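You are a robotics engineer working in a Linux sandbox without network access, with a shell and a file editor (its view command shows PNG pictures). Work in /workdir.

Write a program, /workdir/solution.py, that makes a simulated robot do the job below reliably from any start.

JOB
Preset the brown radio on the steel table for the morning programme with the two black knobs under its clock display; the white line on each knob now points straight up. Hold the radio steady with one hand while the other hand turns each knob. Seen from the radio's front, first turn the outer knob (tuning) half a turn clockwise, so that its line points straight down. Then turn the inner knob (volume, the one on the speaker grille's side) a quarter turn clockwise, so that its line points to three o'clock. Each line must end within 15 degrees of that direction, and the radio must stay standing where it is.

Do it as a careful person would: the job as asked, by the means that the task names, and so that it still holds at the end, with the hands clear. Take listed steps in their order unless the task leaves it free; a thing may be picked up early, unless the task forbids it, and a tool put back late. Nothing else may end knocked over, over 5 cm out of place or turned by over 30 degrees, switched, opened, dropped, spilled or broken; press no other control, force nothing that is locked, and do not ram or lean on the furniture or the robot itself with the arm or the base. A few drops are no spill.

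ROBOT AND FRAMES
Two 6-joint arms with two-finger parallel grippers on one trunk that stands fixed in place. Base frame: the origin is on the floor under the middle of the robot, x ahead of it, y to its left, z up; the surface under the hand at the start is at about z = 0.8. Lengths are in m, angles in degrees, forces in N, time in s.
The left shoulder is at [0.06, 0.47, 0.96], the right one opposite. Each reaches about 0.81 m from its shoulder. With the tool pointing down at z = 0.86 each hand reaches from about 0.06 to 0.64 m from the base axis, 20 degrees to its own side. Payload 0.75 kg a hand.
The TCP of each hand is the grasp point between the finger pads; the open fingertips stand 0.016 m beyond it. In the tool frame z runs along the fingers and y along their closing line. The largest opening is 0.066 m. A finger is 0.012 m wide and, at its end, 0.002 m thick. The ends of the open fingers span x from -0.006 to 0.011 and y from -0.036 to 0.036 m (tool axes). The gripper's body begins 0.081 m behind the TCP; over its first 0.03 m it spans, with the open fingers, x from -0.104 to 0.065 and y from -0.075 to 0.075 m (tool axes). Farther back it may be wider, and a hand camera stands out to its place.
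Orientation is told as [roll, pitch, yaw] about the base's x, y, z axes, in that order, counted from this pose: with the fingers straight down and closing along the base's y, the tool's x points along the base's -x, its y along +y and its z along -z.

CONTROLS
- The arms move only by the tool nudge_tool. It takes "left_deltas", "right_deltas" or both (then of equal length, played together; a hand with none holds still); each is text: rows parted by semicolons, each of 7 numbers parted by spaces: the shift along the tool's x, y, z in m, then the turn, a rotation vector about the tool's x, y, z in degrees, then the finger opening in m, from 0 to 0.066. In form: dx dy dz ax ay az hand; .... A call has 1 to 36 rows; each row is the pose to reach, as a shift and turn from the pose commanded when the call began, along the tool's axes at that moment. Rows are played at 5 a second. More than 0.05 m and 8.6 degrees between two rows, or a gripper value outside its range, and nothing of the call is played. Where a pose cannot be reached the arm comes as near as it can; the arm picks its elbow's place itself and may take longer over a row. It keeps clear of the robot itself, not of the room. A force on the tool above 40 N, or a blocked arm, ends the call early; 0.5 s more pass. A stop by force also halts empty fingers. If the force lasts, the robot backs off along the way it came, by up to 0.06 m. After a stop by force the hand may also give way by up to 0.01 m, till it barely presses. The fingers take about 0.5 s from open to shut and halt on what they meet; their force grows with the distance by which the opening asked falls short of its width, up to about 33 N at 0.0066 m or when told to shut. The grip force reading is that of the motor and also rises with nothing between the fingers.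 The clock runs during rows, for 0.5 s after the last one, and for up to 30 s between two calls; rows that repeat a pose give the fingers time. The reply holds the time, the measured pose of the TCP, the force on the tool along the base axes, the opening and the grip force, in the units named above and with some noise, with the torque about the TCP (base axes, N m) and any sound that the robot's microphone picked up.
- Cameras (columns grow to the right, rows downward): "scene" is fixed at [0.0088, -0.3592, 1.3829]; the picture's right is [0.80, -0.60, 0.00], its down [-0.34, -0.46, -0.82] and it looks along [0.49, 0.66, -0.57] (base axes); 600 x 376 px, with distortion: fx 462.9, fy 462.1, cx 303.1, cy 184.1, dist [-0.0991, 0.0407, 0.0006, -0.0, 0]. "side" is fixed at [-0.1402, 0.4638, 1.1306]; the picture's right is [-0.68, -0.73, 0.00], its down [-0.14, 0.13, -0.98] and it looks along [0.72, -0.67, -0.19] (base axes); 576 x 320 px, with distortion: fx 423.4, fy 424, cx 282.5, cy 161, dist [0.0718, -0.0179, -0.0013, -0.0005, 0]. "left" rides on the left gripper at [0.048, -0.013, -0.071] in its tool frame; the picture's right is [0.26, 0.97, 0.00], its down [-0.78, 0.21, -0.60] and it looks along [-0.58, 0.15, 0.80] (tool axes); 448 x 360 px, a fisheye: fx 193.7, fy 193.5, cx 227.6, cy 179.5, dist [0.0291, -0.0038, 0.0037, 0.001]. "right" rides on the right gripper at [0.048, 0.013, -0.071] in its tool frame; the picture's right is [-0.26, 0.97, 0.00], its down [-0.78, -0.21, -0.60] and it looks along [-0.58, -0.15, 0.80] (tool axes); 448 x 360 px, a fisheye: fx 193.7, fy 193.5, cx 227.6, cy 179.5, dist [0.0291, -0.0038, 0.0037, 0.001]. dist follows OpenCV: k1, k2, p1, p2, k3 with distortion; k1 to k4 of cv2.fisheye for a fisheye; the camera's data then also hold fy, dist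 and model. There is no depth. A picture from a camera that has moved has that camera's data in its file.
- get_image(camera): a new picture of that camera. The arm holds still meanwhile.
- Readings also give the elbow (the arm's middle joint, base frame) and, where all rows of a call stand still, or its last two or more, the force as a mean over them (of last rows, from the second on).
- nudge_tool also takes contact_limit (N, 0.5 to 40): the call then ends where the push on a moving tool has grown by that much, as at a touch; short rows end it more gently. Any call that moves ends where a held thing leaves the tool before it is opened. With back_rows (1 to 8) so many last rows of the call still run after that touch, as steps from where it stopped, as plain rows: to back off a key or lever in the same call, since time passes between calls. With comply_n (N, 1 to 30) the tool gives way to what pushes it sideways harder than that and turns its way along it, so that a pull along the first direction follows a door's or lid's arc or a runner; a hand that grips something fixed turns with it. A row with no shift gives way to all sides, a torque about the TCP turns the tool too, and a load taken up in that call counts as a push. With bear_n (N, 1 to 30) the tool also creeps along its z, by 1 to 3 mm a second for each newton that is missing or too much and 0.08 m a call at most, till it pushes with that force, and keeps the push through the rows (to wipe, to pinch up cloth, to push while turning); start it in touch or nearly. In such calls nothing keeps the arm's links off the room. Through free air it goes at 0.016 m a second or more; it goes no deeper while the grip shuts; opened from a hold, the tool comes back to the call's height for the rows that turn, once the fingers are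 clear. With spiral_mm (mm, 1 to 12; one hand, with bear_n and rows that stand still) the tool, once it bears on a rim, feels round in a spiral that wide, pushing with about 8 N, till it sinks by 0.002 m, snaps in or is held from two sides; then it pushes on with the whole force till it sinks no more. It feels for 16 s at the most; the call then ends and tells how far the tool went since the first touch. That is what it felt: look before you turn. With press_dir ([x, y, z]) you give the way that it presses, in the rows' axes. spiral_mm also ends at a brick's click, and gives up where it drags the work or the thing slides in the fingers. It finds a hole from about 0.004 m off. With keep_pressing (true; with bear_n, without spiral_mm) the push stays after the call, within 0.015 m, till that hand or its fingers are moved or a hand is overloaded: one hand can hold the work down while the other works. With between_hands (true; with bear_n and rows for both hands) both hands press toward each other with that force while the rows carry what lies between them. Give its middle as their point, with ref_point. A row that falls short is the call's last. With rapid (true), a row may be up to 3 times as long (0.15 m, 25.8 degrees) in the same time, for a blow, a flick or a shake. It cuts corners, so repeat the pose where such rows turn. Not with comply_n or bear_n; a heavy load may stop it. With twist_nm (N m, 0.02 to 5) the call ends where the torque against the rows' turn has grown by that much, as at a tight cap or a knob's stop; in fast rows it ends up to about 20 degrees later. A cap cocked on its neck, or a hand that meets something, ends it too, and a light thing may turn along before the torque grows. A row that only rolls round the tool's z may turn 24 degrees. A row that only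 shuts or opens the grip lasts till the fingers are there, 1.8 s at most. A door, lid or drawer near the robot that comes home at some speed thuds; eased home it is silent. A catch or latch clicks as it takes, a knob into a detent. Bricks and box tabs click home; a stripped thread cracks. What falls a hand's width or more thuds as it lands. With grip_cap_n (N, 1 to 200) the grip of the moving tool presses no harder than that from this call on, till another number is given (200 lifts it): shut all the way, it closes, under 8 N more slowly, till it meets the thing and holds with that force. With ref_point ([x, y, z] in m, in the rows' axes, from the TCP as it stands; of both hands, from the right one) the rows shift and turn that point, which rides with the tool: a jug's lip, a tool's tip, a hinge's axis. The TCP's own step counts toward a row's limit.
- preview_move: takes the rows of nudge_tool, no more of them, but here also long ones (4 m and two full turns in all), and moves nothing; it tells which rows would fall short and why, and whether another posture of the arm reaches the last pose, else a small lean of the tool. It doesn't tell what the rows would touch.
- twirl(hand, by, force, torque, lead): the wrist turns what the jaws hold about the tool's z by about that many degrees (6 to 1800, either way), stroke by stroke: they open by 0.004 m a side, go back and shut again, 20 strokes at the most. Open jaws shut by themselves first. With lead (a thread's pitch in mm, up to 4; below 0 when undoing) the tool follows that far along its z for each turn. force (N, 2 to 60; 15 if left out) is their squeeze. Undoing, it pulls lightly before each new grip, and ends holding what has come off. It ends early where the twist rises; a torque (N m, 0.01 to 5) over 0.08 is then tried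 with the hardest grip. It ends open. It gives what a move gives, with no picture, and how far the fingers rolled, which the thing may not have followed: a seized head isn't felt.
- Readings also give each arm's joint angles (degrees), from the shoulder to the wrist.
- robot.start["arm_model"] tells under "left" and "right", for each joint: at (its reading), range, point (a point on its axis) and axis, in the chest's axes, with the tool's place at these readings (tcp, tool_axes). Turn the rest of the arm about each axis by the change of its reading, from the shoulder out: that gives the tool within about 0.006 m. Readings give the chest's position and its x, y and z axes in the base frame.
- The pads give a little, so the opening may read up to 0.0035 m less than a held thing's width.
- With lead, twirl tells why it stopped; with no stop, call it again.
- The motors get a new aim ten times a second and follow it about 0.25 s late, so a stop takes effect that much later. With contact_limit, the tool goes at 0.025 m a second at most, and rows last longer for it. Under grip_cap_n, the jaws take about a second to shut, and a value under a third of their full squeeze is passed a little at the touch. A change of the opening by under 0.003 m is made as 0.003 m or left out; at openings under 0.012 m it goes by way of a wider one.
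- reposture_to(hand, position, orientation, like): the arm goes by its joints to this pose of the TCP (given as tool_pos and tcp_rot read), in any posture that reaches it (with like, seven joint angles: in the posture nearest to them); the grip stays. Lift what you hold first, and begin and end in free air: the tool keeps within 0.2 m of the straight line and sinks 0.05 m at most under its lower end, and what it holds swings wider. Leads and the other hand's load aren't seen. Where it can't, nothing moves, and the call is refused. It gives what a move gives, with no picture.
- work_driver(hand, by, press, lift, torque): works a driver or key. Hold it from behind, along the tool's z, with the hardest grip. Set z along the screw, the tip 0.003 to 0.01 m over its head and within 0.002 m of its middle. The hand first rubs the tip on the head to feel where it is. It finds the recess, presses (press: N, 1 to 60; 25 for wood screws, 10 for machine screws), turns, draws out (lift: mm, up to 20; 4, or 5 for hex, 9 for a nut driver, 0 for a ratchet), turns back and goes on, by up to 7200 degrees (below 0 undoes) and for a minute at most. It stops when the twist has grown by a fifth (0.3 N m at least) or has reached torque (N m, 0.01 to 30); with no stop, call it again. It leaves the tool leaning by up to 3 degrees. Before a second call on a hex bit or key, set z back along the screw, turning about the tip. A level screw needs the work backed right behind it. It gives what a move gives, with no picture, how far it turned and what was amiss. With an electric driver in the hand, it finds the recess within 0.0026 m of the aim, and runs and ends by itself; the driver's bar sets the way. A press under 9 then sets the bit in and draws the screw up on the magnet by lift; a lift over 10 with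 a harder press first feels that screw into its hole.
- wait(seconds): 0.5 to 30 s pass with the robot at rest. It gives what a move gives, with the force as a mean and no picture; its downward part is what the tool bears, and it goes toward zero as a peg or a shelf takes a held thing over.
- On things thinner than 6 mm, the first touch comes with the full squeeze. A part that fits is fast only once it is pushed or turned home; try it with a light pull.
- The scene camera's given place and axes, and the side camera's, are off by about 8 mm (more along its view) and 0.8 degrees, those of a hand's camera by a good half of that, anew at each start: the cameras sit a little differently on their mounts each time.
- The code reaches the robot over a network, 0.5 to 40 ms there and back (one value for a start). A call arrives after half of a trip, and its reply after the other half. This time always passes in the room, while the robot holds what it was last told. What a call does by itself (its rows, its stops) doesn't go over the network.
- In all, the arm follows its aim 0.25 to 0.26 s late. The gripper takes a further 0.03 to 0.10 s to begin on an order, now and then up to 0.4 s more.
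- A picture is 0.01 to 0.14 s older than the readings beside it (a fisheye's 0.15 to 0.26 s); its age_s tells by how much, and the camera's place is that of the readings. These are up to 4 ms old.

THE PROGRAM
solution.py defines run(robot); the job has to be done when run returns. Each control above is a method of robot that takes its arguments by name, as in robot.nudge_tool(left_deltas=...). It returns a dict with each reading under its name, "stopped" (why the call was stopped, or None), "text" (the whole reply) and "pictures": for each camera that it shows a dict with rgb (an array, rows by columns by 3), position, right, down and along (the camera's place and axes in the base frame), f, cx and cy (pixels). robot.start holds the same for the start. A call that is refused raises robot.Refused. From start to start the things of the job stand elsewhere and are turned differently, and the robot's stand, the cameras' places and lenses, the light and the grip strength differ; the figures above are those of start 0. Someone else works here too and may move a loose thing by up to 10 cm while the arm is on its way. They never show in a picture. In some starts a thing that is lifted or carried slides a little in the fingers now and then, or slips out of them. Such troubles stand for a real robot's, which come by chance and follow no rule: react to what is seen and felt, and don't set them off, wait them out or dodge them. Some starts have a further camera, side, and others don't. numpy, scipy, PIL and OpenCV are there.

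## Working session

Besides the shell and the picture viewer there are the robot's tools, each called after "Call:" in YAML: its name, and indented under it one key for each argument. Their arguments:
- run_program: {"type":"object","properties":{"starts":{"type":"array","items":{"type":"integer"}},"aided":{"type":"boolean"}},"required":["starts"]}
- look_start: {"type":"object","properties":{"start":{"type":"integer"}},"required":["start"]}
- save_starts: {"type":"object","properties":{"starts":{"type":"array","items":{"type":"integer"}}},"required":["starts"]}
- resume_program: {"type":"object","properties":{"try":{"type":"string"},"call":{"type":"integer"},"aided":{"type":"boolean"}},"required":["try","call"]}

Start 0 reads:
time: 0.0
left_tool_pos: [0.3172, 0.1574, 1.0718]
left_tcp_rot: [0.5, 0.4, 0.0]
left_contact_force: [0.2, -0.4, -0.4]
left_torque: [-0.05, 0.0, 0.02]
left_finger_gap: 0.0659
left_grip_force: 0.1
left_joint angles: [50.5, 9.6, 0.0, 75.5, 0.1, 95.6, 50.5]
left_elbow: [0.1291, 0.3861, 1.2459]
right_tool_pos: [0.3326, -0.1209, 0.9892]
right_tcp_rot: [-0.5, 0.3, 0.1]
right_contact_force: [-1.0, -0.6, -0.9]
right_torque: [-0.01, -0.03, 0.04]
right_finger_gap: 0.0659
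right_grip_force: 0.0
right_joint angles: [52.0, 17.6, 0.0, 79.9, 0.0, 83.1, 51.9]
right_elbow: [0.1509, -0.3539, 1.228]
chest position: [-0.0, 0.0, 0.9601]
chest axes: [[1.0, 0.0004, 0.0], [-0.0004, 1.0, 0.0], [0.0, 0.0, 1.0]]
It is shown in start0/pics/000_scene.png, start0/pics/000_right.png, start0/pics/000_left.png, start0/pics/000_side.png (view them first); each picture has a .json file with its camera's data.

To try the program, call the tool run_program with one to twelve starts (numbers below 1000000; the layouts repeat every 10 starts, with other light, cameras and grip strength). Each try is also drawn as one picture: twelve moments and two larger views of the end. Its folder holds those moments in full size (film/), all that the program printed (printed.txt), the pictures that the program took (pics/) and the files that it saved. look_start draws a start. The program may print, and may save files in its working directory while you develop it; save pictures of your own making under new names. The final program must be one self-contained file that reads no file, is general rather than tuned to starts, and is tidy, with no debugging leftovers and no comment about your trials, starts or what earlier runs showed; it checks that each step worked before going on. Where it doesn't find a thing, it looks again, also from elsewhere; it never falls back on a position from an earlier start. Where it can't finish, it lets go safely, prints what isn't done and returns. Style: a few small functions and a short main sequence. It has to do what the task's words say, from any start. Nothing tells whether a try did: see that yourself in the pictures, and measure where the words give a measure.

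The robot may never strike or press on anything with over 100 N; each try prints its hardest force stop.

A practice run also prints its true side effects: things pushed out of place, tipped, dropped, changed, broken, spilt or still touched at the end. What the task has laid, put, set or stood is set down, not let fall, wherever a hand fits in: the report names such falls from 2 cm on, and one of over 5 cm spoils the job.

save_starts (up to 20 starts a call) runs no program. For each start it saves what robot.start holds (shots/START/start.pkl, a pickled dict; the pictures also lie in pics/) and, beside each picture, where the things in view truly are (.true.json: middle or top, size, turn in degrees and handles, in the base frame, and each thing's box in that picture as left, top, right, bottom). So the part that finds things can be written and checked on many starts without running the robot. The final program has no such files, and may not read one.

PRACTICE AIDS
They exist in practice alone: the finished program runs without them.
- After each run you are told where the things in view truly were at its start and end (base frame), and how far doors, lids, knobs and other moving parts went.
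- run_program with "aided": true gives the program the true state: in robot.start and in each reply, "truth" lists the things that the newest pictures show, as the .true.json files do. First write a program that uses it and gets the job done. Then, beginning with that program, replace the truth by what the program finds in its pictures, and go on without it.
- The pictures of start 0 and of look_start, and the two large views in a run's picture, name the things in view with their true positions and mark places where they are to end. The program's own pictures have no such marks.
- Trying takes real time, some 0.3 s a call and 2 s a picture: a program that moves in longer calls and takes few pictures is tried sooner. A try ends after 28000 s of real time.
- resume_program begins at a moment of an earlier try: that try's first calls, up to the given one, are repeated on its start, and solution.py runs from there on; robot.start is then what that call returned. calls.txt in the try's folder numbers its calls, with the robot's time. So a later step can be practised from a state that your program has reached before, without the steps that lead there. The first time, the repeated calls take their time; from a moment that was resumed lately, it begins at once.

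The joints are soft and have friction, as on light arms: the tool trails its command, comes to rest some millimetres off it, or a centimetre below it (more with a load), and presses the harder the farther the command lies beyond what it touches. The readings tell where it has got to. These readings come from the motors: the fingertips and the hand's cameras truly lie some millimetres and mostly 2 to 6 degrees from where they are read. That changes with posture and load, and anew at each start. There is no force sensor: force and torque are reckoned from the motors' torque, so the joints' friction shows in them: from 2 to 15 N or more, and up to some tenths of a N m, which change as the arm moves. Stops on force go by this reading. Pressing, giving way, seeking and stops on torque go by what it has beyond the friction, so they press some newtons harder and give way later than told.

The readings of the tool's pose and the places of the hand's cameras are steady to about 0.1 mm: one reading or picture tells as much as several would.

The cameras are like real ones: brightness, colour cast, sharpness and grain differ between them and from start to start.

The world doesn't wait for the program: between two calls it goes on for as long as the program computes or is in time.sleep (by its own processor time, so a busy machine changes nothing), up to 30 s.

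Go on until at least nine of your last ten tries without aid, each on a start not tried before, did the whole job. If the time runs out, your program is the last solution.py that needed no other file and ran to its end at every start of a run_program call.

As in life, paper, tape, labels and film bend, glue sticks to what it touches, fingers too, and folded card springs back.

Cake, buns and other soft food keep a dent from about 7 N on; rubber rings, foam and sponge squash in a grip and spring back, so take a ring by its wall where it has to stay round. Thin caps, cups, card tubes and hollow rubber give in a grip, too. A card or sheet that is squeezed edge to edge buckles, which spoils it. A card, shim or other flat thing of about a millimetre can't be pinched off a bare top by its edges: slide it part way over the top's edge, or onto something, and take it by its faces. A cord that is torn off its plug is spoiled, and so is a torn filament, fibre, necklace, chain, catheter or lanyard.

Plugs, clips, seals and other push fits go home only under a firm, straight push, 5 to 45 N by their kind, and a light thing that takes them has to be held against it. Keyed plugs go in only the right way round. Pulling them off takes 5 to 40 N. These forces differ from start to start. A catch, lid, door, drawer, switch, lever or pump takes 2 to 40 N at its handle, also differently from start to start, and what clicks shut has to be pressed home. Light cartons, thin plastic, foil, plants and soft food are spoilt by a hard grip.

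```bash
cd /workdir && ls -laR . | head -50 && cat start0/pics/*.json && nproc && python3 -c "import cv2, scipy, numpy; print(cv2.__version__, scipy.__version__, numpy.__version__)"
```

```text
.:
total 16
drwxr-xr-x  4 agent agent 4096 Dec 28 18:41 .
drwxr-xr-x 22 root  root  4096 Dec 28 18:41 ..
drwxr-xr-x  2 agent agent 4096 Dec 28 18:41 pics
drwxr-xr-x  3 agent agent 4096 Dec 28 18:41 start0

./pics:
total 8
drwxr-xr-x 2 agent agent 4096 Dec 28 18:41 .
drwxr-xr-x 4 agent agent 4096 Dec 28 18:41 ..

./start0:
total 12
drwxr-xr-x 3 agent agent 4096 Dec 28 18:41 .
drwxr-xr-x 4 agent agent 4096 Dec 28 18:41 ..
drwxr-xr-x 2 agent agent 4096 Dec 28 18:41 pics

./start0/pics:
total 1208
drwxr-xr-x 2 agent agent   4096 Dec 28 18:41 .
drwxr-xr-x 3 agent agent   4096 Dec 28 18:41 ..
-rw-r--r-- 1 agent agent    272 Jan  1  1970 000_left.json
-rw-r--r-- 1 agent agent 267298 Jan  1  1970 000_left.png
-rw-r--r-- 1 agent agent    271 Jan  1  1970 000_right.json
-rw-r--r-- 1 agent agent 244326 Jan  1  1970 000_right.png
-rw-r--r-- 1 agent agent    274 Jan  1  1970 000_scene.json
-rw-r--r-- 1 agent agent 389326 Jan  1  1970 000_scene.png
-rw-r--r-- 1 agent agent    280 Jan  1  1970 000_side.json
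-rw-r--r-- 1 agent agent 301081 Jan  1  1970 000_side.png
{"position": [0.2698, 0.144, 1.1432], "right": [-0.2551, 0.9669, 0.0107], "down": [0.7808, 0.1994, 0.5922], "along": [0.5705, 0.1593, -0.8058], "f": 193.7, "cx": 227.6, "cy": 179.5, "fy": 193.5, "dist": [0.0291, -0.0038, 0.0037, 0.001], "model": "fisheye", "age_s": 0.201}{"position": [0.285, -0.1078, 1.059], "right": [0.2555, 0.9667, -0.0091], "down": [0.7788, -0.2001, 0.5946], "along": [0.573, -0.159, -0.804], "f": 193.7, "cx": 227.6, "cy": 179.5, "fy": 193.5, "dist": [0.0291, -0.0038, 0.0037, 0.001], "model": "fisheye", "age_s": 0.216}{"position": [0.0088, -0.3592, 1.3829], "right": [0.8022, -0.597, 0.0], "down": [-0.3388, -0.4553, -0.8233], "along": [0.4915, 0.6605, -0.5675], "f": 462.9, "cx": 303.1, "cy": 184.1, "fy": 462.1, "dist": [-0.0991, 0.0407, 0.0006, -0.0, 0], "model": "radial", "age_s": 0.071}{"position": [-0.1402, 0.4638, 1.1306], "right": [-0.6848, -0.7287, 0.0], "down": [-0.1393, 0.1309, -0.9816], "along": [0.7153, -0.6722, -0.1912], "f": 423.4, "cx": 282.5, "cy": 161.0, "fy": 424.0, "dist": [0.0718, -0.0179, -0.0013, -0.0005, 0], "model": "radial", "age_s": 0.088}2
4.12.0 1.16.1 2.3.5
```

View /workdir/start0/pics/000_scene.png

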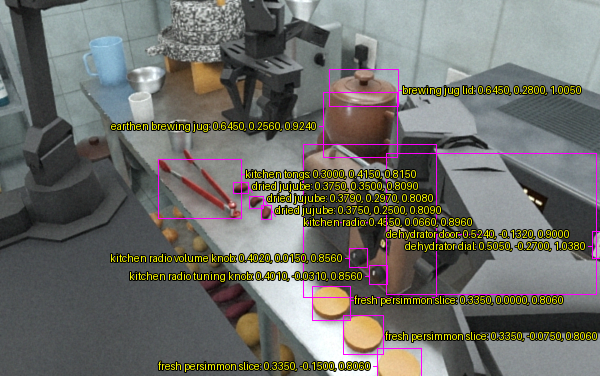

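View /workdir/start0/pics/000_right.png

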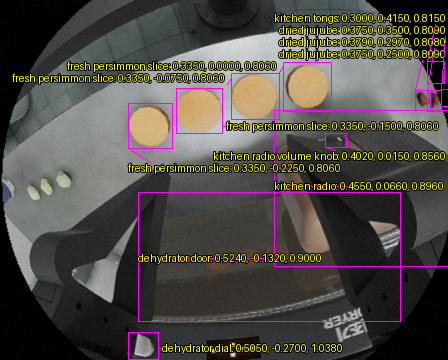

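View /workdir/start0/pics/000_left.png

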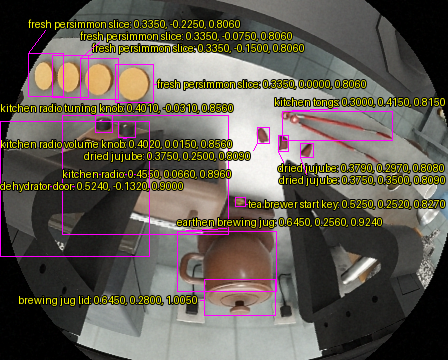

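View /workdir/start0/pics/000_side.png

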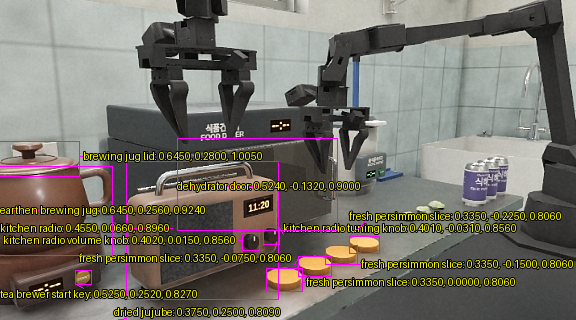

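Call:
save_starts:
  starts: [0,1,2,3,4,5,6,7,8,9,10,11,12,13,14,15,16,17,18,19]

```text
shots/0: start.pkl, pics/000_scene.true.json, pics/000_right.true.json, pics/000_left.true.json, pics/000_side.true.json
shots/1: start.pkl, pics/000_scene.true.json, pics/000_right.true.json, pics/000_left.true.json, pics/000_side.true.json
shots/2: start.pkl, pics/000_scene.true.json, pics/000_right.true.json, pics/000_left.true.json, pics/000_side.true.json
shots/3: start.pkl, pics/000_scene.true.json, pics/000_right.true.json, pics/000_left.true.json, pics/000_side.true.json
shots/4: start.pkl, pics/000_scene.true.json, pics/000_right.true.json, pics/000_left.true.json, pics/000_side.true.json
shots/5: start.pkl, pics/000_scene.true.json, pics/000_right.true.json, pics/000_left.true.json, pics/000_side.true.json
shots/6: start.pkl, pics/000_scene.true.json, pics/000_right.true.json, pics/000_left.true.json, pics/000_side.true.json
shots/7: start.pkl, pics/000_scene.true.json, pics/000_right.true.json, pics/000_left.true.json, pics/000_side.true.json
shots/8: start.pkl, pics/000_scene.true.json, pics/000_right.true.json, pics/000_left.true.json, pics/000_side.true.json
shots/9: start.pkl, pics/000_scene.true.json, pics/000_right.true.json, pics/000_left.true.json, pics/000_side.true.json
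shots/10: start.pkl, pics/000_scene.true.json, pics/000_right.true.json, pics/000_left.true.json, pics/000_side.true.json
shots/11: start.pkl, pics/000_scene.true.json, pics/000_right.true.json, pics/000_left.true.json, pics/000_side.true.json
shots/12: start.pkl, pics/000_scene.true.json, pics/000_right.true.json, pics/000_left.true.json, pics/000_side.true.json
shots/13: start.pkl, pics/000_scene.true.json, pics/000_right.true.json, pics/000_left.true.json, pics/000_side.true.json
shots/14: start.pkl, pics/000_scene.true.json, pics/000_right.true.json, pics/000_left.true.json, pics/000_side.true.json
shots/15: start.pkl, pics/000_scene.true.json, pics/000_right.true.json, pics/000_left.true.json, pics/000_side.true.json
shots/16: start.pkl, pics/000_scene.true.json, pics/000_right.true.json, pics/000_left.true.json, pics/000_side.true.json
shots/17: start.pkl, pics/000_scene.true.json, pics/000_right.true.json, pics/000_left.true.json, pics/000_side.true.json
shots/18: start.pkl, pics/000_scene.true.json, pics/000_right.true.json, pics/000_left.true.json, pics/000_side.true.json
shots/19: start.pkl, pics/000_scene.true.json, pics/000_right.true.json, pics/000_left.true.json, pics/000_side.true.json
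```

```bash
cd /workdir && ls shots/0 shots/0/pics && cat shots/0/pics/000_scene.true.json && python3 -c "
import pickle
s=pickle.load(open('shots/0/start.pkl','rb'))
for k,v in s.items():
    if k=='pictures':
        for c,p in v.items(): print(c,{a:(b.shape if a=='rgb' else b) for a,b in p.items()})
    else: print(k,':',v)
"
```

```text
shots/0:
pics
start.pkl

shots/0/pics:
000_left.json
000_left.png
000_left.true.json
000_right.json
000_right.png
000_right.true.json
000_scene.json
000_scene.png
000_scene.true.json
000_side.json
000_side.png
000_side.true.json
{"time_s": 0.0, "things": [{"name": "kitchen radio", "centre": [0.455, 0.066, 0.896], "size": [0.26, 0.086, 0.192], "yaw": -92.0, "tilt": 0, "foot_top_z": [0.8, 0.992], "handles": [[0.455, 0.066, 0.984]], "box": [303, 144, 436, 297]}, {"name": "kitchen radio tuning knob", "centre": [0.401, -0.031, 0.856], "handles": [[0.399, -0.031, 0.856]], "moves": "turns", "axis": [1.0, -0.03, 0.0], "pivot": [0.409, -0.032, 0.856], "now": 0.0, "shut_open": [0.0, 270.0], "box": [369, 265, 387, 284]}, {"name": "kitchen radio volume knob", "centre": [0.402, 0.015, 0.856], "handles": [[0.4, 0.015, 0.856]], "moves": "turns", "axis": [1.0, -0.03, 0.0], "pivot": [0.41, 0.015, 0.856], "now": 0.0, "shut_open": [0.0, 270.0], "box": [349, 248, 367, 267]}, {"name": "fresh persimmon slice", "centre": [0.335, -0.15, 0.806], "size": [0.06, 0.06, 0.013], "yaw": 90.0, "tilt": 0, "foot_top_z": [0.8, 0.813], "box": [377, 348, 421, 382]}, {"name": "fresh persimmon slice", "centre": [0.335, -0.075, 0.806], "size": [0.06, 0.06, 0.013], "yaw": 90.0, "tilt": 0, "foot_top_z": [0.8, 0.813], "box": [343, 315, 383, 354]}, {"name": "fresh persimmon slice", "centre": [0.335, -0.225, 0.806], "size": [0.06, 0.06, 0.013], "yaw": 90.0, "tilt": 0, "foot_top_z":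 [0.8, 0.813]}, {"name": "dehydrator door", "centre": [0.524, -0.132, 0.9], "handles": [[0.485, -0.31, 0.9]], "moves": "turns", "axis": [0.0, 0.0, -1.0], "pivot": [0.515, 0.08, 0.804], "now": 0.0, "shut_open": [0.0, 100.0], "box": [386, 153, 596, 294]}, {"name": "fresh persimmon slice", "centre": [0.335, 0.0, 0.806], "size": [0.06, 0.06, 0.013], "yaw": 90.0, "tilt": 0, "foot_top_z": [0.8, 0.813], "box": [312, 286, 350, 320]}, {"name": "dehydrator dial", "centre": [0.505, -0.27, 1.038], "handles": [[0.499, -0.27, 1.038]], "moves": "turns", "axis": [1.0, 0.0, 0.0], "pivot": [0.515, -0.27, 1.038], "now": -0.0, "shut_open": [0.0, 100.0], "box": [592, 231, 613, 258]}, {"name": "dried jujube", "centre": [0.375, 0.25, 0.809], "size": [0.032, 0.019, 0.019], "yaw": -140.0, "tilt": 0, "foot_top_z": [0.8, 0.819], "box": [261, 205, 271, 219]}, {"name": "dried jujube", "centre": [0.379, 0.297, 0.808], "size": [0.032, 0.019, 0.018], "yaw": -155.0, "tilt": 34, "foot_top_z": [0.791, 0.825], "box": [249, 196, 263, 208]}, {"name": "dried jujube", "centre": [0.375, 0.35, 0.809], "size": [0.032, 0.019, 0.019], "yaw": -180.0, "tilt": 0, "foot_top_z": [0.8, 0.819], "box": [233, 182, 248, 193]}, {"name": "tea brewer start key", "centre": [0.525, 0.252, 0.827], "handles": [[0.522, 0.252, 0.827]], "moves": "slides", "axis": [1.0, 0.0, 0.0], "now": -0.0, "shut_open": [0.0, 0.003]}, {"name": "kitchen tongs", "centre": [0.3, 0.415, 0.815], "size": [0.269, 0.045, 0.03], "yaw": 94.0, "tilt": 0, "foot_top_z": [0.8, 0.83], "handles": [[0.317, 0.384, 0.815]], "box": [158, 159, 241, 218]}, {"name": "brewing jug lid", "centre": [0.645, 0.28, 1.005], "size": [0.14, 0.14, 0.044], "yaw": 90.0, "tilt": 0, "foot_top_z": [0.983, 1.027], "handles": [[0.645, 0.28, 1.02]], "box": [329, 69, 398, 106]}, {"name": "earthen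 brewing jug", "centre": [0.645, 0.256, 0.924], "size": [0.213, 0.156, 0.125], "yaw": -90.0, "tilt": 0, "foot_top_z": [0.862, 0.987], "box": [323, 92, 397, 157]}]}stopped : None
text : time: 0.0
left_tool_pos: [0.3172, 0.1574, 1.0718]
left_tcp_rot: [0.5, 0.4, 0.0]
left_contact_force: [0.2, -0.4, -0.4]
left_torque: [-0.05, 0.0, 0.02]
left_finger_gap: 0.0659
left_grip_force: 0.1
left_joint angles: [50.5, 9.6, 0.0, 75.5, 0.1, 95.6, 50.5]
left_elbow: [0.1291, 0.3861, 1.2459]
right_tool_pos: [0.3326, -0.1209, 0.9892]
right_tcp_rot: [-0.5, 0.3, 0.1]
right_contact_force: [-1.0, -0.6, -0.9]
right_torque: [-0.01, -0.03, 0.04]
right_finger_gap: 0.0659
right_grip_force: 0.0
right_joint angles: [52.0, 17.6, 0.0, 79.9, 0.0, 83.1, 51.9]
right_elbow: [0.1509, -0.3539, 1.228]
chest position: [-0.0, 0.0, 0.9601]
chest axes: [[1.0, 0.0004, 0.0], [-0.0004, 1.0, 0.0], [0.0, 0.0, 1.0]]
time : 0.0
left_tool_pos : [0.3172, 0.1574, 1.0718]
left_tcp_rot : [0.5, 0.4, 0.0]
left_contact_force : [0.2, -0.4, -0.4]
left_torque : [-0.05, 0.0, 0.02]
left_finger_gap : 0.0659
left_grip_force : 0.1
left_joint angles : [50.5, 9.6, 0.0, 75.5, 0.1, 95.6, 50.5]
left_elbow : [0.1291, 0.3861, 1.2459]
right_tool_pos : [0.3326, -0.1209, 0.9892]
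right_tcp_rot : [-0.5, 0.3, 0.1]
right_contact_force : [-1.0, -0.6, -0.9]
right_torque : [-0.01, -0.03, 0.04]
right_finger_gap : 0.0659
right_grip_force : 0.0
right_joint angles : [52.0, 17.6, 0.0, 79.9, 0.0, 83.1, 51.9]
right_elbow : [0.1509, -0.3539, 1.228]
chest position : [-0.0, 0.0, 0.9601]
chest axes : [[1.0, 0.0004, 0.0], [-0.0004, 1.0, 0.0], [0.0, 0.0, 1.0]]
scene {'position': array([ 0.0088, -0.3592,  1.3829]), 'right': array([ 0.8022, -0.597 ,  0.    ]), 'down': array([-0.3388, -0.4553, -0.8233]), 'along': array([ 0.4915,  0.6605, -0.5675]), 'f': 462.9, 'cx': 303.1, 'cy': 184.1, 'fy': 462.1, 'dist': array([-0.0991,  0.0407,  0.0006, -0.    ,  0.    ]), 'model': 'radial', 'age_s': 0.071, 'rgb': (376, 600, 3)}
right {'position': array([ 0.285 , -0.1078,  1.059 ]), 'right': array([ 0.2555,  0.9667, -0.0091]), 'down': array([ 0.7788, -0.2001,  0.5946]), 'along': array([ 0.573, -0.159, -0.804]), 'f': 193.7, 'cx': 227.6, 'cy': 179.5, 'fy': 193.5, 'dist': array([ 0.0291, -0.0038,  0.0037,  0.001 ]), 'model': 'fisheye', 'age_s': 0.216, 'rgb': (360, 448, 3)}
left {'position': array([0.2698, 0.144 , 1.1432]), 'right': array([-0.2551,  0.9669,  0.0107]), 'down': array([0.7808, 0.1994, 0.5922]), 'along': array([ 0.5705,  0.1593, -0.8058]), 'f': 193.7, 'cx': 227.6, 'cy': 179.5, 'fy': 193.5, 'dist': array([ 0.0291, -0.0038,  0.0037,  0.001 ]), 'model': 'fisheye', 'age_s': 0.201, 'rgb': (360, 448, 3)}
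side {'position': array([-0.1402,  0.4638,  1.1306]), 'right': array([-0.6848, -0.7287,  0.    ]), 'down': array([-0.1393,  0.1309, -0.9816]), 'along': array([ 0.7153, -0.6722, -0.1912]), 'f': 423.4, 'cx': 282.5, 'cy': 161.0, 'fy': 424.0, 'dist': array([ 0.0718, -0.0179, -0.0013, -0.0005,  0.    ]), 'model': 'radial', 'age_s': 0.088, 'rgb': (320, 576, 3)}
arm_model : {'left': {'at': [50.51, 9.56, 0.0, 75.55, 0.07, 95.58, 50.47], 'range': [[-175.0, 175.0], [-104.0, 70.0], [0.0, 0.0], [2.0, 178.0], [-175.0, 175.0], [-105.0, 126.0], [-175.0, 175.0]], 'point': [[0.06, 0.47, -0.048], [0.06, 0.47, 0.0], [0.06, 0.47, 0.0], [0.129, 0.3862, 0.2859], [0.2558, 0.2324, 0.303], [0.3191, 0.1556, 0.3115], [0.3182, 0.1564, 0.2068]], 'axis': [[0.0, 0.0, -1.0], [0.7717, 0.636, 0.0], [0.0, 0.0, 0.0], [0.7717, 0.636, 0.0], [-0.6336, 0.7689, -0.0852], [0.7718, 0.6359, -0.0012], [0.0085, -0.0085, 0.9999]], 'slides': [False, False, False, False, False, False, False], 'tcp': [0.3175, 0.1572, 0.1118], 'tool_axes': [[-1.0, 0.0, 0.0077], [0.0001, 1.0, 0.0085], [-0.0077, 0.0085, -0.9999]]}, 'right': {'at': [52.03, 17.56, 0.0, 79.92, -0.05, 83.08, 51.9], 'range': [[-175.0, 175.0], [-104.0, 70.0], [0.0, 0.0], [2.0, 178.0], [-175.0, 175.0], [-105.0, 126.0], [-175.0, 175.0]], 'point': [[0.06, -0.47, -0.0481], [0.06, -0.47, 0.0], [0.06, -0.47, 0.0], [0.1506, -0.3539, 0.268], [0.2726, -0.1976, 0.242], [0.3336, -0.1194, 0.229], [0.3331, -0.1203, 0.1242]], 'axis': [[0.0, 0.0, 1.0], [-0.7883, 0.6153, 0.0], [0.0, 0.0, 0.0], [-0.7883, 0.6153, 0.0], [0.61, 0.7816, -0.1302], [-0.7884, 0.6152, -0.0009], [-0.0054, -0.0083, -1.0]], 'slides': [False, False, False, False, False, False, False], 'tcp': [0.3326, -0.1211, 0.0292], 'tool_axes': [[-1.0, -0.0016, 0.0046], [-0.0016, 1.0, -0.0083], [-0.0046, -0.0083, -1.0]]}}
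```

```bash
cd /workdir && cat > /tmp/summ.py <<'E'
import pickle,json,glob
for i in range(20):
    s=pickle.load(open(f'shots/{i}/start.pkl','rb'))
    th={}
    for f in glob.glob(f'shots/{i}/pics/*.true.json'):
        for t in json.load(open(f))['things']:
            th[(t['name'],tuple(t['centre']))]=t
    print('==',i,list(s['pictures']),s['left_tool_pos'],s['right_tool_pos'],s['left_tcp_rot'],s['right_tcp_rot'],s['chest position'],s['pictures']['scene']['position'])
    for (n,c),t in sorted(th.items()):
        if 'radio' in n or i<10: print('   ',n,c,t.get('size'),t.get('yaw'),t.get('handles'),t.get('axis'),t.get('now'))
E
python3 /tmp/summ.py
```

```text
== 0 ['scene', 'right', 'left', 'side'] [0.3172, 0.1574, 1.0718] [0.3326, -0.1209, 0.9892] [0.5, 0.4, 0.0] [-0.5, 0.3, 0.1] [-0.0, 0.0, 0.9601] [ 0.0088 -0.3592  1.3829]
    brewing jug lid (0.645, 0.28, 1.005) [0.14, 0.14, 0.044] 90.0 [[0.645, 0.28, 1.02]] None None
    dehydrator dial (0.505, -0.27, 1.038) None None [[0.499, -0.27, 1.038]] [1.0, 0.0, 0.0] -0.0
    dehydrator door (0.524, -0.132, 0.9) None None [[0.485, -0.31, 0.9]] [0.0, 0.0, -1.0] 0.0
    dried jujube (0.375, 0.25, 0.809) [0.032, 0.019, 0.019] -140.0 None None None
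    dried jujube (0.375, 0.35, 0.809) [0.032, 0.019, 0.019] -180.0 None None None
    dried jujube (0.379, 0.297, 0.808) [0.032, 0.019, 0.018] -155.0 None None None
    earthen brewing jug (0.645, 0.256, 0.924) [0.213, 0.156, 0.125] -90.0 None None None
    fresh persimmon slice (0.335, -0.225, 0.806) [0.06, 0.06, 0.013] 90.0 None None None
    fresh persimmon slice (0.335, -0.15, 0.806) [0.06, 0.06, 0.013] 90.0 None None None
    fresh persimmon slice (0.335, -0.075, 0.806) [0.06, 0.06, 0.013] 90.0 None None None
    fresh persimmon slice (0.335, 0.0, 0.806) [0.06, 0.06, 0.013] 90.0 None None None
    kitchen radio (0.455, 0.066, 0.896) [0.26, 0.086, 0.192] -92.0 [[0.455, 0.066, 0.984]] None None
    kitchen radio tuning knob (0.401, -0.031, 0.856) None None [[0.399, -0.031, 0.856]] [1.0, -0.03, 0.0] 0.0
    kitchen radio volume knob (0.402, 0.015, 0.856) None None [[0.4, 0.015, 0.856]] [1.0, -0.03, 0.0] 0.0
    kitchen tongs (0.3, 0.415, 0.815) [0.269, 0.045, 0.03] 94.0 [[0.317, 0.384, 0.815]] None None
    tea brewer start key (0.525, 0.252, 0.827) None None [[0.522, 0.252, 0.827]] [1.0, 0.0, 0.0] -0.0
== 1 ['scene', 'right', 'left', 'side'] [0.3265, 0.1382, 1.0627] [0.3332, -0.1194, 1.0517] [0.5, 0.4, -0.1] [-0.6, 0.4, 0.0] [-0.0, 0.0, 0.96] [0.0267 0.4015 1.4032]
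    brewing jug lid (0.695, 0.28, 1.005) [0.14, 0.14, 0.044] 90.0 [[0.695, 0.28, 1.02]] None None
    dehydrator dial (0.555, -0.27, 1.038) None None [[0.549, -0.27, 1.038]] [1.0, 0.0, 0.0] -0.0
    dehydrator door (0.574, -0.132, 0.9) None None [[0.535, -0.31, 0.9]] [0.0, 0.0, -1.0] 0.0
    dried jujube (0.425, 0.25, 0.809) [0.032, 0.019, 0.019] -140.0 None None None
    dried jujube (0.425, 0.35, 0.809) [0.032, 0.019, 0.019] 180.0 None None None
    dried jujube (0.429, 0.297, 0.808) [0.032, 0.019, 0.018] -155.0 None None None
    fresh persimmon slice (0.385, -0.225, 0.806) [0.06, 0.06, 0.013] 90.0 None None None
    fresh persimmon slice (0.385, -0.15, 0.806) [0.06, 0.06, 0.013] 90.0 None None None
    fresh persimmon slice (0.385, -0.075, 0.806) [0.06, 0.06, 0.013] 90.0 None None None
    fresh persimmon slice (0.385, 0.0, 0.806) [0.06, 0.06, 0.013] 90.0 None None None
    kitchen radio (0.477, 0.042, 0.896) [0.26, 0.086, 0.192] -89.0 [[0.477, 0.042, 0.984]] None None
    kitchen radio tuning knob (0.428, -0.058, 0.856) None None [[0.427, -0.058, 0.856]] [1.0, 0.03, 0.0] 0.0
    kitchen radio volume knob (0.427, -0.011, 0.856) None None [[0.425, -0.011, 0.856]] [1.0, 0.03, 0.0] 0.0
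    kitchen tongs (0.35, 0.415, 0.815) [0.269, 0.045, 0.03] 94.0 [[0.367, 0.384, 0.815]] None None
    radish end (0.415, -0.45, 0.81) [0.042, 0.036, 0.02] 90.0 None None None
    tea brewer start key (0.575, 0.252, 0.827) None None [[0.572, 0.252, 0.827]] [1.0, 0.0, 0.0] -0.0
== 2 ['scene', 'right', 'left', 'side'] [0.3478, 0.0679, 0.9876] [0.3134, -0.1653, 1.1045] [0.6, 0.5, 0.0] [-0.5, 0.4, 0.1] [-0.0001, 0.0001, 0.9601] [ 0.0594 -0.3184  1.4664]
    brewing jug lid (0.745, 0.23, 1.005) [0.14, 0.14, 0.044] 90.0 [[0.745, 0.23, 1.02]] None None
    dehydrator dial (0.605, -0.32, 1.038) None None [[0.599, -0.32, 1.038]] [1.0, 0.0, 0.0] -0.0
    dehydrator door (0.624, -0.182, 0.9) None None [[0.585, -0.36, 0.9]] [0.0, 0.0, -1.0] 0.0
    dried jujube (0.475, 0.2, 0.809) [0.032, 0.019, 0.019] -140.0 None None None
    dried jujube (0.479, 0.247, 0.808) [0.032, 0.019, 0.018] -155.0 None None None
    earthen brewing jug (0.745, 0.206, 0.924) [0.213, 0.156, 0.125] -90.0 None None None
    fresh persimmon slice (0.435, -0.275, 0.806) [0.06, 0.06, 0.013] 90.0 None None None
    fresh persimmon slice (0.435, -0.2, 0.806) [0.06, 0.06, 0.013] 90.0 None None None
    fresh persimmon slice (0.435, -0.125, 0.806) [0.06, 0.06, 0.013] 90.0 None None None
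    fresh persimmon slice (0.435, -0.05, 0.806) [0.06, 0.06, 0.013] 90.0 None None None
    herbal tea brewer (0.739, 0.23, 0.831) [0.21, 0.223, 0.062] -90.0 None None None
    kitchen radio (0.532, -0.023, 0.896) [0.26, 0.086, 0.192] -94.0 [[0.532, -0.023, 0.984]] None None
    kitchen radio tuning knob (0.473, -0.118, 0.856) None None [[0.472, -0.118, 0.856]] [1.0, -0.07, 0.0] 0.0
    kitchen radio volume knob (0.477, -0.071, 0.856) None None [[0.475, -0.071, 0.856]] [1.0, -0.07, 0.0] 0.0
    kitchen tongs (0.4, 0.365, 0.815) [0.269, 0.045, 0.03] 94.0 [[0.417, 0.334, 0.815]] None None
    tea brewer start key (0.625, 0.202, 0.827) None None [[0.622, 0.202, 0.827]] [1.0, 0.0, 0.0] -0.0
== 3 ['scene', 'right', 'left', 'side'] [0.3332, 0.1188, 0.9886] [0.3298, -0.1289, 0.9892] [0.6, 0.6, -0.1] [-0.6, 0.4, 0.1] [-0.0, -0.0, 0.96] [ 0.0297 -0.487   1.7435]
    dehydrator dial (0.605, -0.22, 1.038) None None [[0.599, -0.22, 1.038]] [1.0, 0.0, 0.0] -0.0
    dehydrator door (0.624, -0.082, 0.9) None None [[0.585, -0.26, 0.9]] [0.0, 0.0, -1.0] 0.0
    dried jujube (0.475, 0.3, 0.809) [0.032, 0.019, 0.019] -140.0 None None None
    dried jujube (0.475, 0.4, 0.809) [0.032, 0.019, 0.019] 180.0 None None None
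    dried jujube (0.479, 0.347, 0.808) [0.032, 0.019, 0.018] -155.0 None None None
    fresh persimmon slice (0.435, -0.175, 0.806) [0.06, 0.06, 0.013] 90.0 None None None
    fresh persimmon slice (0.435, -0.1, 0.806) [0.06, 0.06, 0.013] 90.0 None None None
    fresh persimmon slice (0.435, -0.025, 0.806) [0.06, 0.06, 0.013] 90.0 None None None
    fresh persimmon slice (0.435, 0.05, 0.806) [0.06, 0.06, 0.013] 90.0 None None None
    kitchen radio (0.569, 0.035, 0.896) [0.26, 0.086, 0.192] -91.0 [[0.569, 0.035, 0.984]] None None
    kitchen radio tuning knob (0.515, -0.063, 0.856) None None [[0.514, -0.063, 0.856]] [1.0, -0.03, 0.0] 0.0
    kitchen radio volume knob (0.516, -0.016, 0.856) None None [[0.515, -0.016, 0.856]] [1.0, -0.03, 0.0] 0.0
    kitchen tongs (0.4, 0.465, 0.815) [0.269, 0.045, 0.03] 94.0 [[0.417, 0.434, 0.815]] None None
    radish end (0.465, -0.4, 0.81) [0.042, 0.036, 0.02] 90.0 None None None
    tea brewer start key (0.625, 0.302, 0.827) None None [[0.622, 0.302, 0.827]] [1.0, 0.0, 0.0] -0.0
== 4 ['scene', 'right', 'left', 'side'] [0.3721, 0.1915, 1.0275] [0.2812, -0.0715, 1.0545] [0.5, 0.3, 0.0] [-0.6, 0.3, 0.2] [-0.0, -0.0, 0.9601] [-0.4049  0.7522  1.9142]
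    brewing jug lid (0.745, 0.33, 1.005) [0.14, 0.14, 0.044] 90.0 [[0.745, 0.33, 1.02]] None None
    dehydrator dial (0.605, -0.22, 1.038) None None [[0.599, -0.22, 1.038]] [1.0, 0.0, 0.0] -0.0
    dehydrator door (0.624, -0.082, 0.9) None None [[0.585, -0.26, 0.9]] [0.0, 0.0, -1.0] 0.0
    dried jujube (0.475, 0.3, 0.809) [0.032, 0.019, 0.019] -140.0 None None None
    dried jujube (0.475, 0.4, 0.809) [0.032, 0.019, 0.019] -180.0 None None None
    dried jujube (0.479, 0.347, 0.808) [0.032, 0.019, 0.018] -155.0 None None None
    earthen brewing jug (0.745, 0.306, 0.924) [0.213, 0.156, 0.125] -90.0 None None None
    fresh persimmon slice (0.435, -0.175, 0.806) [0.06, 0.06, 0.013] 90.0 None None None
    fresh persimmon slice (0.435, -0.1, 0.806) [0.06, 0.06, 0.013] 90.0 None None None
    fresh persimmon slice (0.435, -0.025, 0.806) [0.06, 0.06, 0.013] 90.0 None None None
    fresh persimmon slice (0.435, 0.05, 0.806) [0.06, 0.06, 0.013] 90.0 None None None
    kitchen radio (0.539, 0.094, 0.896) [0.26, 0.086, 0.192] -97.0 [[0.539, 0.094, 0.984]] None None
    kitchen radio tuning knob (0.476, 0.002, 0.856) None None [[0.475, 0.002, 0.856]] [0.99, -0.12, 0.0] 0.0
    kitchen radio volume knob (0.482, 0.048, 0.856) None None [[0.48, 0.048, 0.856]] [0.99, -0.12, 0.0] 0.0
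    kitchen tongs (0.4, 0.465, 0.815) [0.269, 0.045, 0.03] 94.0 [[0.417, 0.434, 0.815]] None None
    tea brewer start key (0.625, 0.302, 0.827) None None [[0.622, 0.302, 0.827]] [1.0, 0.0, 0.0] -0.0
== 5 ['scene', 'right', 'left', 'side'] [0.3228, 0.1468, 1.0532] [0.3424, -0.089, 0.9881] [0.6, 0.3, 0.1] [-0.6, 0.4, 0.1] [0.0003, 0.0002, 0.9601] [0.2679 0.5868 1.3526]
    brewing jug lid (0.695, 0.28, 1.005) [0.14, 0.14, 0.044] 90.0 [[0.695, 0.28, 1.02]] None None
    dehydrator dial (0.555, -0.27, 1.038) None None [[0.549, -0.27, 1.038]] [1.0, 0.0, 0.0] -0.0
    dehydrator door (0.574, -0.132, 0.9) None None [[0.535, -0.31, 0.9]] [0.0, 0.0, -1.0] 0.0
    dried jujube (0.425, 0.25, 0.809) [0.032, 0.019, 0.019] -140.0 None None None
    dried jujube (0.425, 0.35, 0.809) [0.032, 0.019, 0.019] 180.0 None None None
    dried jujube (0.429, 0.297, 0.808) [0.032, 0.019, 0.018] -155.0 None None None
    fresh persimmon slice (0.385, -0.225, 0.806) [0.06, 0.06, 0.013] 90.0 None None None
    fresh persimmon slice (0.385, -0.15, 0.806) [0.06, 0.06, 0.013] 90.0 None None None
    fresh persimmon slice (0.385, -0.075, 0.806) [0.06, 0.06, 0.013] 90.0 None None None
    fresh persimmon slice (0.385, 0.0, 0.806) [0.06, 0.06, 0.013] 90.0 None None None
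    kitchen radio (0.505, 0.076, 0.896) [0.26, 0.086, 0.192] -93.0 [[0.505, 0.076, 0.984]] None None
    kitchen radio tuning knob (0.449, -0.02, 0.856) None None [[0.447, -0.02, 0.856]] [1.0, -0.05, 0.0] 0.0
    kitchen radio volume knob (0.451, 0.027, 0.856) None None [[0.45, 0.027, 0.856]] [1.0, -0.05, 0.0] 0.0
    kitchen tongs (0.35, 0.415, 0.815) [0.269, 0.045, 0.03] 94.0 [[0.367, 0.384, 0.815]] None None
    radish end (0.415, -0.45, 0.81) [0.042, 0.036, 0.02] 90.0 None None None
    tea brewer start key (0.575, 0.252, 0.827) None None [[0.572, 0.252, 0.827]] [1.0, 0.0, 0.0] -0.0
== 6 ['scene', 'right', 'left', 'side'] [0.3304, 0.1285, 0.989] [0.3218, -0.1483, 1.0295] [0.5, 0.4, 0.0] [-0.3, 0.3, 0.1] [0.0001, -0.0, 0.96] [ 0.4435 -0.5241  1.3557]
    brewing jug lid (0.695, 0.23, 1.005) [0.14, 0.14, 0.044] 90.0 [[0.695, 0.23, 1.02]] None None
    dehydrator dial (0.555, -0.32, 1.038) None None [[0.549, -0.32, 1.038]] [1.0, 0.0, 0.0] -0.0
    dehydrator door (0.574, -0.182, 0.9) None None [[0.535, -0.36, 0.9]] [0.0, 0.0, -1.0] 0.0
    dried jujube (0.425, 0.2, 0.809) [0.032, 0.019, 0.019] -140.0 None None None
    dried jujube (0.425, 0.3, 0.809) [0.032, 0.019, 0.019] 180.0 None None None
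    dried jujube (0.429, 0.247, 0.808) [0.032, 0.019, 0.018] -155.0 None None None
    earthen brewing jug (0.695, 0.206, 0.924) [0.213, 0.156, 0.125] -90.0 None None None
    fresh persimmon slice (0.385, -0.275, 0.806) [0.06, 0.06, 0.013] 90.0 None None None
    fresh persimmon slice (0.385, -0.2, 0.806) [0.06, 0.06, 0.013] 90.0 None None None
    fresh persimmon slice (0.385, -0.125, 0.806) [0.06, 0.06, 0.013] 90.0 None None None
    fresh persimmon slice (0.385, -0.05, 0.806) [0.06, 0.06, 0.013] 90.0 None None None
    kitchen radio (0.486, 0.019, 0.896) [0.26, 0.086, 0.192] -91.0 [[0.486, 0.019, 0.984]] None None
    kitchen radio tuning knob (0.432, -0.079, 0.856) None None [[0.431, -0.079, 0.856]] [1.0, -0.03, 0.0] 0.0
    kitchen radio volume knob (0.433, -0.032, 0.856) None None [[0.432, -0.032, 0.856]] [1.0, -0.03, 0.0] 0.0
    kitchen tongs (0.35, 0.365, 0.815) [0.269, 0.045, 0.03] 94.0 [[0.367, 0.334, 0.815]] None None
    tea brewer start key (0.575, 0.202, 0.827) None None [[0.572, 0.202, 0.827]] [1.0, 0.0, 0.0] -0.0
== 7 ['scene', 'right', 'left', 'side'] [0.3694, 0.1963, 1.0332] [0.2789, -0.0801, 1.0637] [0.6, 0.5, -0.1] [-0.6, 0.3, 0.1] [-0.0001, -0.0001, 0.96] [ 0.1925 -0.4011  1.3883]
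    brewing jug lid (0.745, 0.33, 1.005) [0.14, 0.14, 0.044] 90.0 [[0.745, 0.33, 1.02]] None None
    dehydrator dial (0.605, -0.22, 1.038) None None [[0.599, -0.22, 1.038]] [1.0, 0.0, 0.0] -0.0
    dehydrator door (0.624, -0.082, 0.9) None None [[0.585, -0.26, 0.9]] [0.0, 0.0, -1.0] 0.0
    dried jujube (0.475, 0.3, 0.809) [0.032, 0.019, 0.019] -140.0 None None None
    dried jujube (0.479, 0.347, 0.808) [0.032, 0.019, 0.018] -155.0 None None None
    earthen brewing jug (0.745, 0.306, 0.924) [0.213, 0.156, 0.125] -90.0 None None None
    fresh persimmon slice (0.435, -0.175, 0.806) [0.06, 0.06, 0.013] 90.0 None None None
    fresh persimmon slice (0.435, -0.1, 0.806) [0.06, 0.06, 0.013] 90.0 None None None
    fresh persimmon slice (0.435, -0.025, 0.806) [0.06, 0.06, 0.013] 90.0 None None None
    fresh persimmon slice (0.435, 0.05, 0.806) [0.06, 0.06, 0.013] 90.0 None None None
    herbal tea brewer (0.739, 0.33, 0.831) [0.21, 0.223, 0.062] -90.0 None None None
    kitchen radio (0.54, 0.11, 0.896) [0.26, 0.086, 0.192] -86.0 [[0.54, 0.11, 0.984]] None None
    kitchen radio tuning knob (0.496, 0.008, 0.856) None None [[0.494, 0.008, 0.856]] [1.0, 0.07, 0.0] 0.0
    kitchen radio volume knob (0.492, 0.054, 0.856) None None [[0.491, 0.054, 0.856]] [1.0, 0.07, 0.0] 0.0
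    kitchen tongs (0.4, 0.465, 0.815) [0.269, 0.045, 0.03] 94.0 [[0.417, 0.434, 0.815]] None None
    tea brewer start key (0.625, 0.302, 0.827) None None [[0.622, 0.302, 0.827]] [1.0, 0.0, 0.0] -0.0
== 8 ['scene', 'right', 'left', 'side'] [0.4244, 0.2341, 0.9892] [0.3412, -0.0931, 0.9882] [0.4, 0.5, -0.1] [-0.6, 0.3, 0.0] [-0.0, -0.0001, 0.9602] [0.0732 0.3628 1.4808]
    brewing jug lid (0.695, 0.28, 1.005) [0.14, 0.14, 0.044] 90.0 [[0.695, 0.28, 1.02]] None None
    dehydrator dial (0.555, -0.27, 1.038) None None [[0.549, -0.27, 1.038]] [1.0, 0.0, 0.0] -0.0
    dehydrator door (0.574, -0.132, 0.9) None None [[0.535, -0.31, 0.9]] [0.0, 0.0, -1.0] 0.0
    dried jujube (0.425, 0.25, 0.809) [0.032, 0.019, 0.019] -140.0 None None None
    dried jujube (0.425, 0.35, 0.809) [0.032, 0.019, 0.019] 180.0 None None None
    dried jujube (0.429, 0.297, 0.808) [0.032, 0.019, 0.018] -155.0 None None None
    earthen brewing jug (0.695, 0.256, 0.924) [0.213, 0.156, 0.125] -90.0 None None None
    fresh persimmon slice (0.385, -0.225, 0.806) [0.06, 0.06, 0.013] 90.0 None None None
    fresh persimmon slice (0.385, -0.15, 0.806) [0.06, 0.06, 0.013] 90.0 None None None
    fresh persimmon slice (0.385, -0.075, 0.806) [0.06, 0.06, 0.013] 90.0 None None None
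    fresh persimmon slice (0.385, 0.0, 0.806) [0.06, 0.06, 0.013] 90.0 None None None
    herbal tea brewer (0.689, 0.28, 0.831) [0.21, 0.223, 0.062] -90.0 None None None
    kitchen radio (0.506, 0.111, 0.896) [0.26, 0.086, 0.192] -89.0 [[0.506, 0.111, 0.984]] None None
    kitchen radio tuning knob (0.457, 0.011, 0.856) None None [[0.455, 0.011, 0.856]] [1.0, 0.02, 0.0] 0.0
    kitchen radio volume knob (0.456, 0.058, 0.856) None None [[0.454, 0.058, 0.856]] [1.0, 0.02, 0.0] 0.0
    kitchen tongs (0.35, 0.415, 0.815) [0.269, 0.045, 0.03] 94.0 [[0.367, 0.384, 0.815]] None None
== 9 ['scene', 'right', 'left', 'side'] [0.2968, 0.1945, 1.1104] [0.3385, -0.1024, 0.989] [0.5, 0.4, 0.0] [-0.6, 0.3, 0.0] [0.0, 0.0001, 0.9599] [ 0.4695 -0.335   1.4713]
    dehydrator dial (0.555, -0.22, 1.038) None None [[0.549, -0.22, 1.038]] [1.0, 0.0, 0.0] -0.0
    dehydrator door (0.574, -0.082, 0.9) None None [[0.535, -0.26, 0.9]] [0.0, 0.0, -1.0] 0.0
    dried jujube (0.425, 0.3, 0.809) [0.032, 0.019, 0.019] -140.0 None None None
    dried jujube (0.425, 0.4, 0.809) [0.032, 0.019, 0.019] 180.0 None None None
    dried jujube (0.429, 0.347, 0.808) [0.032, 0.019, 0.018] -155.0 None None None
    fresh persimmon slice (0.385, -0.175, 0.806) [0.06, 0.06, 0.013] 90.0 None None None
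    fresh persimmon slice (0.385, -0.1, 0.806) [0.06, 0.06, 0.013] 90.0 None None None
    fresh persimmon slice (0.385, -0.025, 0.806) [0.06, 0.06, 0.013] 90.0 None None None
    fresh persimmon slice (0.385, 0.05, 0.806) [0.06, 0.06, 0.013] 90.0 None None None
    kitchen radio (0.494, 0.13, 0.896) [0.26, 0.086, 0.192] -85.0 [[0.494, 0.13, 0.984]] None None
    kitchen radio tuning knob (0.451, 0.027, 0.856) None None [[0.449, 0.027, 0.856]] [1.0, 0.08, 0.0] 0.0
    kitchen radio volume knob (0.447, 0.074, 0.856) None None [[0.445, 0.074, 0.856]] [1.0, 0.08, 0.0] 0.0
    kitchen tongs (0.35, 0.465, 0.815) [0.269, 0.045, 0.03] 94.0 [[0.367, 0.434, 0.815]] None None
    radish end (0.415, -0.47, 0.81) [0.042, 0.036, 0.02] 130.0 None None None
    radish end (0.415, -0.4, 0.81) [0.042, 0.036, 0.02] 90.0 None None None
    tea brewer start key (0.575, 0.302, 0.827) None None [[0.572, 0.302, 0.827]] [1.0, 0.0, 0.0] -0.0
== 10 ['scene', 'right', 'left', 'side'] [0.3692, 0.1964, 1.0175] [0.3189, -0.1542, 1.0235] [0.4, 0.4, 0.0] [-0.3, 0.3, 0.1] [-0.0001, 0.0001, 0.9599] [0.0549 0.3411 1.4721]
    kitchen radio (0.455, 0.066, 0.896) [0.26, 0.086, 0.192] -92.0 [[0.455, 0.066, 0.984]] None None
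    kitchen radio tuning knob (0.4, -0.032, 0.856) None None [[0.399, -0.031, 0.856]] [1.0, -0.03, 0.0] 0.0
    kitchen radio volume knob (0.402, 0.015, 0.856) None None [[0.4, 0.015, 0.856]] [1.0, -0.03, 0.0] 0.0
== 11 ['scene', 'right', 'left', 'side'] [0.3319, 0.1241, 0.989] [0.3228, -0.1465, 1.0289] [0.5, 0.4, 0.0] [-0.4, 0.3, 0.1] [-0.0002, -0.0002, 0.9601] [0.2791 0.5679 1.2969]
    kitchen radio (0.477, 0.042, 0.896) [0.26, 0.086, 0.192] -89.0 [[0.477, 0.042, 0.984]] None None
    kitchen radio tuning knob (0.428, -0.058, 0.856) None None [[0.427, -0.058, 0.856]] [1.0, 0.03, 0.0] 0.0
    kitchen radio volume knob (0.427, -0.011, 0.856) None None [[0.425, -0.011, 0.856]] [1.0, 0.03, 0.0] 0.0
== 12 ['scene', 'right', 'left', 'side'] [0.3363, 0.1112, 1.0089] [0.344, -0.2384, 1.0782] [0.6, 0.4, 0.0] [-0.4, 0.5, 0.1] [0.0, -0.0001, 0.9597] [-0.369  -1.0257  1.6431]
    kitchen radio (0.532, -0.023, 0.896) [0.26, 0.086, 0.192] -94.0 [[0.532, -0.023, 0.984]] None None
    kitchen radio tuning knob (0.473, -0.118, 0.856) None None [[0.472, -0.118, 0.856]] [1.0, -0.07, 0.0] 0.0
    kitchen radio volume knob (0.477, -0.071, 0.856) None None [[0.475, -0.071, 0.856]] [1.0, -0.07, 0.0] 0.0
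== 13 ['scene', 'right', 'left', 'side'] [0.3325, 0.1207, 1.0171] [0.3287, -0.1311, 0.9895] [0.5, 0.5, 0.0] [-0.5, 0.3, 0.1] [-0.0, 0.0001, 0.9602] [0.1907 0.53   1.2964]
    kitchen radio (0.569, 0.035, 0.896) [0.26, 0.086, 0.192] -91.0 [[0.569, 0.035, 0.984]] None None
    kitchen radio tuning knob (0.515, -0.063, 0.856) None None [[0.514, -0.063, 0.856]] [1.0, -0.03, 0.0] 0.0
    kitchen radio volume knob (0.516, -0.016, 0.856) None None [[0.515, -0.016, 0.856]] [1.0, -0.03, 0.0] 0.0
== 14 ['scene', 'right', 'left', 'side'] [0.3743, 0.1865, 0.9888] [0.2838, -0.0599, 1.0712] [0.5, 0.5, -0.1] [-0.6, 0.3, 0.2] [0.0001, -0.0001, 0.96] [-0.4696  2.0495  2.2733]
    kitchen radio (0.539, 0.094, 0.896) [0.26, 0.086, 0.192] -97.0 [[0.539, 0.094, 0.984]] None None
    kitchen radio tuning knob (0.476, 0.002, 0.856) None None [[0.475, 0.002, 0.856]] [0.99, -0.12, 0.0] 0.0
    kitchen radio volume knob (0.482, 0.048, 0.856) None None [[0.48, 0.048, 0.856]] [0.99, -0.12, 0.0] 0.0
== 15 ['scene', 'right', 'left', 'side'] [0.3264, 0.1374, 0.9887] [0.328, -0.1329, 1.0365] [0.6, 0.4, 0.0] [-0.5, 0.4, 0.0] [-0.0001, 0.0, 0.9601] [0.5066 0.4949 1.4185]
    kitchen radio (0.505, 0.076, 0.896) [0.26, 0.086, 0.192] -93.0 [[0.505, 0.076, 0.984]] None None
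    kitchen radio tuning knob (0.449, -0.02, 0.856) None None [[0.447, -0.02, 0.856]] [1.0, -0.05, 0.0] 0.0
    kitchen radio volume knob (0.451, 0.027, 0.856) None None [[0.45, 0.027, 0.856]] [1.0, -0.05, 0.0] 0.0
== 16 ['scene', 'right', 'left', 'side'] [0.3329, 0.1221, 1.0265] [0.3135, -0.1652, 1.1003] [0.6, 0.4, 0.0] [-0.6, 0.3, 0.1] [-0.0001, 0.0002, 0.96] [ 0.0797 -0.3324  1.4669]
    kitchen radio (0.486, 0.019, 0.896) [0.26, 0.086, 0.192] -91.0 [[0.486, 0.019, 0.984]] None None
    kitchen radio tuning knob (0.432, -0.079, 0.856) None None [[0.431, -0.079, 0.856]] [1.0, -0.03, 0.0] 0.0
    kitchen radio volume knob (0.433, -0.032, 0.856) None None [[0.432, -0.032, 0.856]] [1.0, -0.03, 0.0] 0.0
== 17 ['scene', 'right', 'left', 'side'] [0.3042, 0.1822, 1.0833] [0.3374, -0.1058, 0.9891] [0.6, 0.4, -0.1] [-0.5, 0.3, 0.1] [0.0001, 0.0001, 0.96] [ 0.2386 -0.4573  1.3156]
    kitchen radio (0.54, 0.11, 0.896) [0.26, 0.086, 0.192] -86.0 [[0.54, 0.11, 0.984]] None None
    kitchen radio tuning knob (0.496, 0.008, 0.856) None None [[0.494, 0.008, 0.856]] [1.0, 0.07, 0.0] 0.0
    kitchen radio volume knob (0.492, 0.054, 0.856) None None [[0.491, 0.054, 0.856]] [1.0, 0.07, 0.0] 0.0
== 18 ['scene', 'right', 'left', 'side'] [0.3164, 0.1598, 1.0594] [0.2812, -0.0701, 1.0594] [0.5, 0.4, 0.0] [-0.6, 0.3, 0.1] [-0.0, -0.0, 0.9601] [-0.0137 -0.626   1.5731]
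    kitchen radio (0.506, 0.111, 0.896) [0.26, 0.086, 0.192] -89.0 [[0.506, 0.111, 0.984]] None None
    kitchen radio tuning knob (0.457, 0.011, 0.856) None None [[0.455, 0.011, 0.856]] [1.0, 0.02, 0.0] 0.0
    kitchen radio volume knob (0.456, 0.058, 0.856) None None [[0.454, 0.058, 0.856]] [1.0, 0.02, 0.0] 0.0
== 19 ['scene', 'right', 'left', 'side'] [0.3537, 0.224, 1.0266] [0.2838, -0.0582, 1.0498] [0.5, 0.5, 0.0] [-0.6, 0.2, 0.0] [0.0002, 0.0, 0.96] [-0.1455 -0.7856  1.9464]
    kitchen radio (0.494, 0.13, 0.896) [0.26, 0.086, 0.192] -85.0 [[0.494, 0.13, 0.984]] None None
    kitchen radio tuning knob (0.451, 0.028, 0.856) None None [[0.449, 0.027, 0.856]] [1.0, 0.08, 0.0] 0.0
    kitchen radio volume knob (0.447, 0.074, 0.856) None None [[0.445, 0.074, 0.856]] [1.0, 0.08, 0.0] 0.0
```

```bash
cd /workdir && mkdir -p v && cat > /tmp/mont.py <<'E'
import pickle,cv2,numpy as np
for cam in ['scene','left','right','side']:
    ims=[]
    for i in range(20):
        s=pickle.load(open(f'shots/{i}/start.pkl','rb'))
        if cam in s['pictures']:
            im=s['pictures'][cam]['rgb'][:,:,::-1].copy()
            print(cam,i,im.shape)
        else: im=np.zeros((320,576,3),np.uint8)
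        cv2.putText(im,str(i),(5,20),0,0.7,(0,255,255),2)
        ims.append(im)
    h=max(i.shape[0] for i in ims);w=max(i.shape[1] for i in ims)
    ims=[cv2.copyMakeBorder(i,0,h-i.shape[0],0,w-i.shape[1],0) for i in ims]
    for k in range(2):
        a=ims[k*10:k*10+10]+[np.zeros_like(ims[0])]*2
        cv2.imwrite(f'v/m_{cam}{k}.png',np.vstack([np.hstack(a[r*3:r*3+3]) for r in range(4)]))
E
python3 /tmp/mont.py | awk '{print $1,$3,$4}' | sort | uniq -c
```

```text
     20 left (360, 448,
     20 right (360, 448,
     20 scene (376, 600,
     20 side (320, 576,
```

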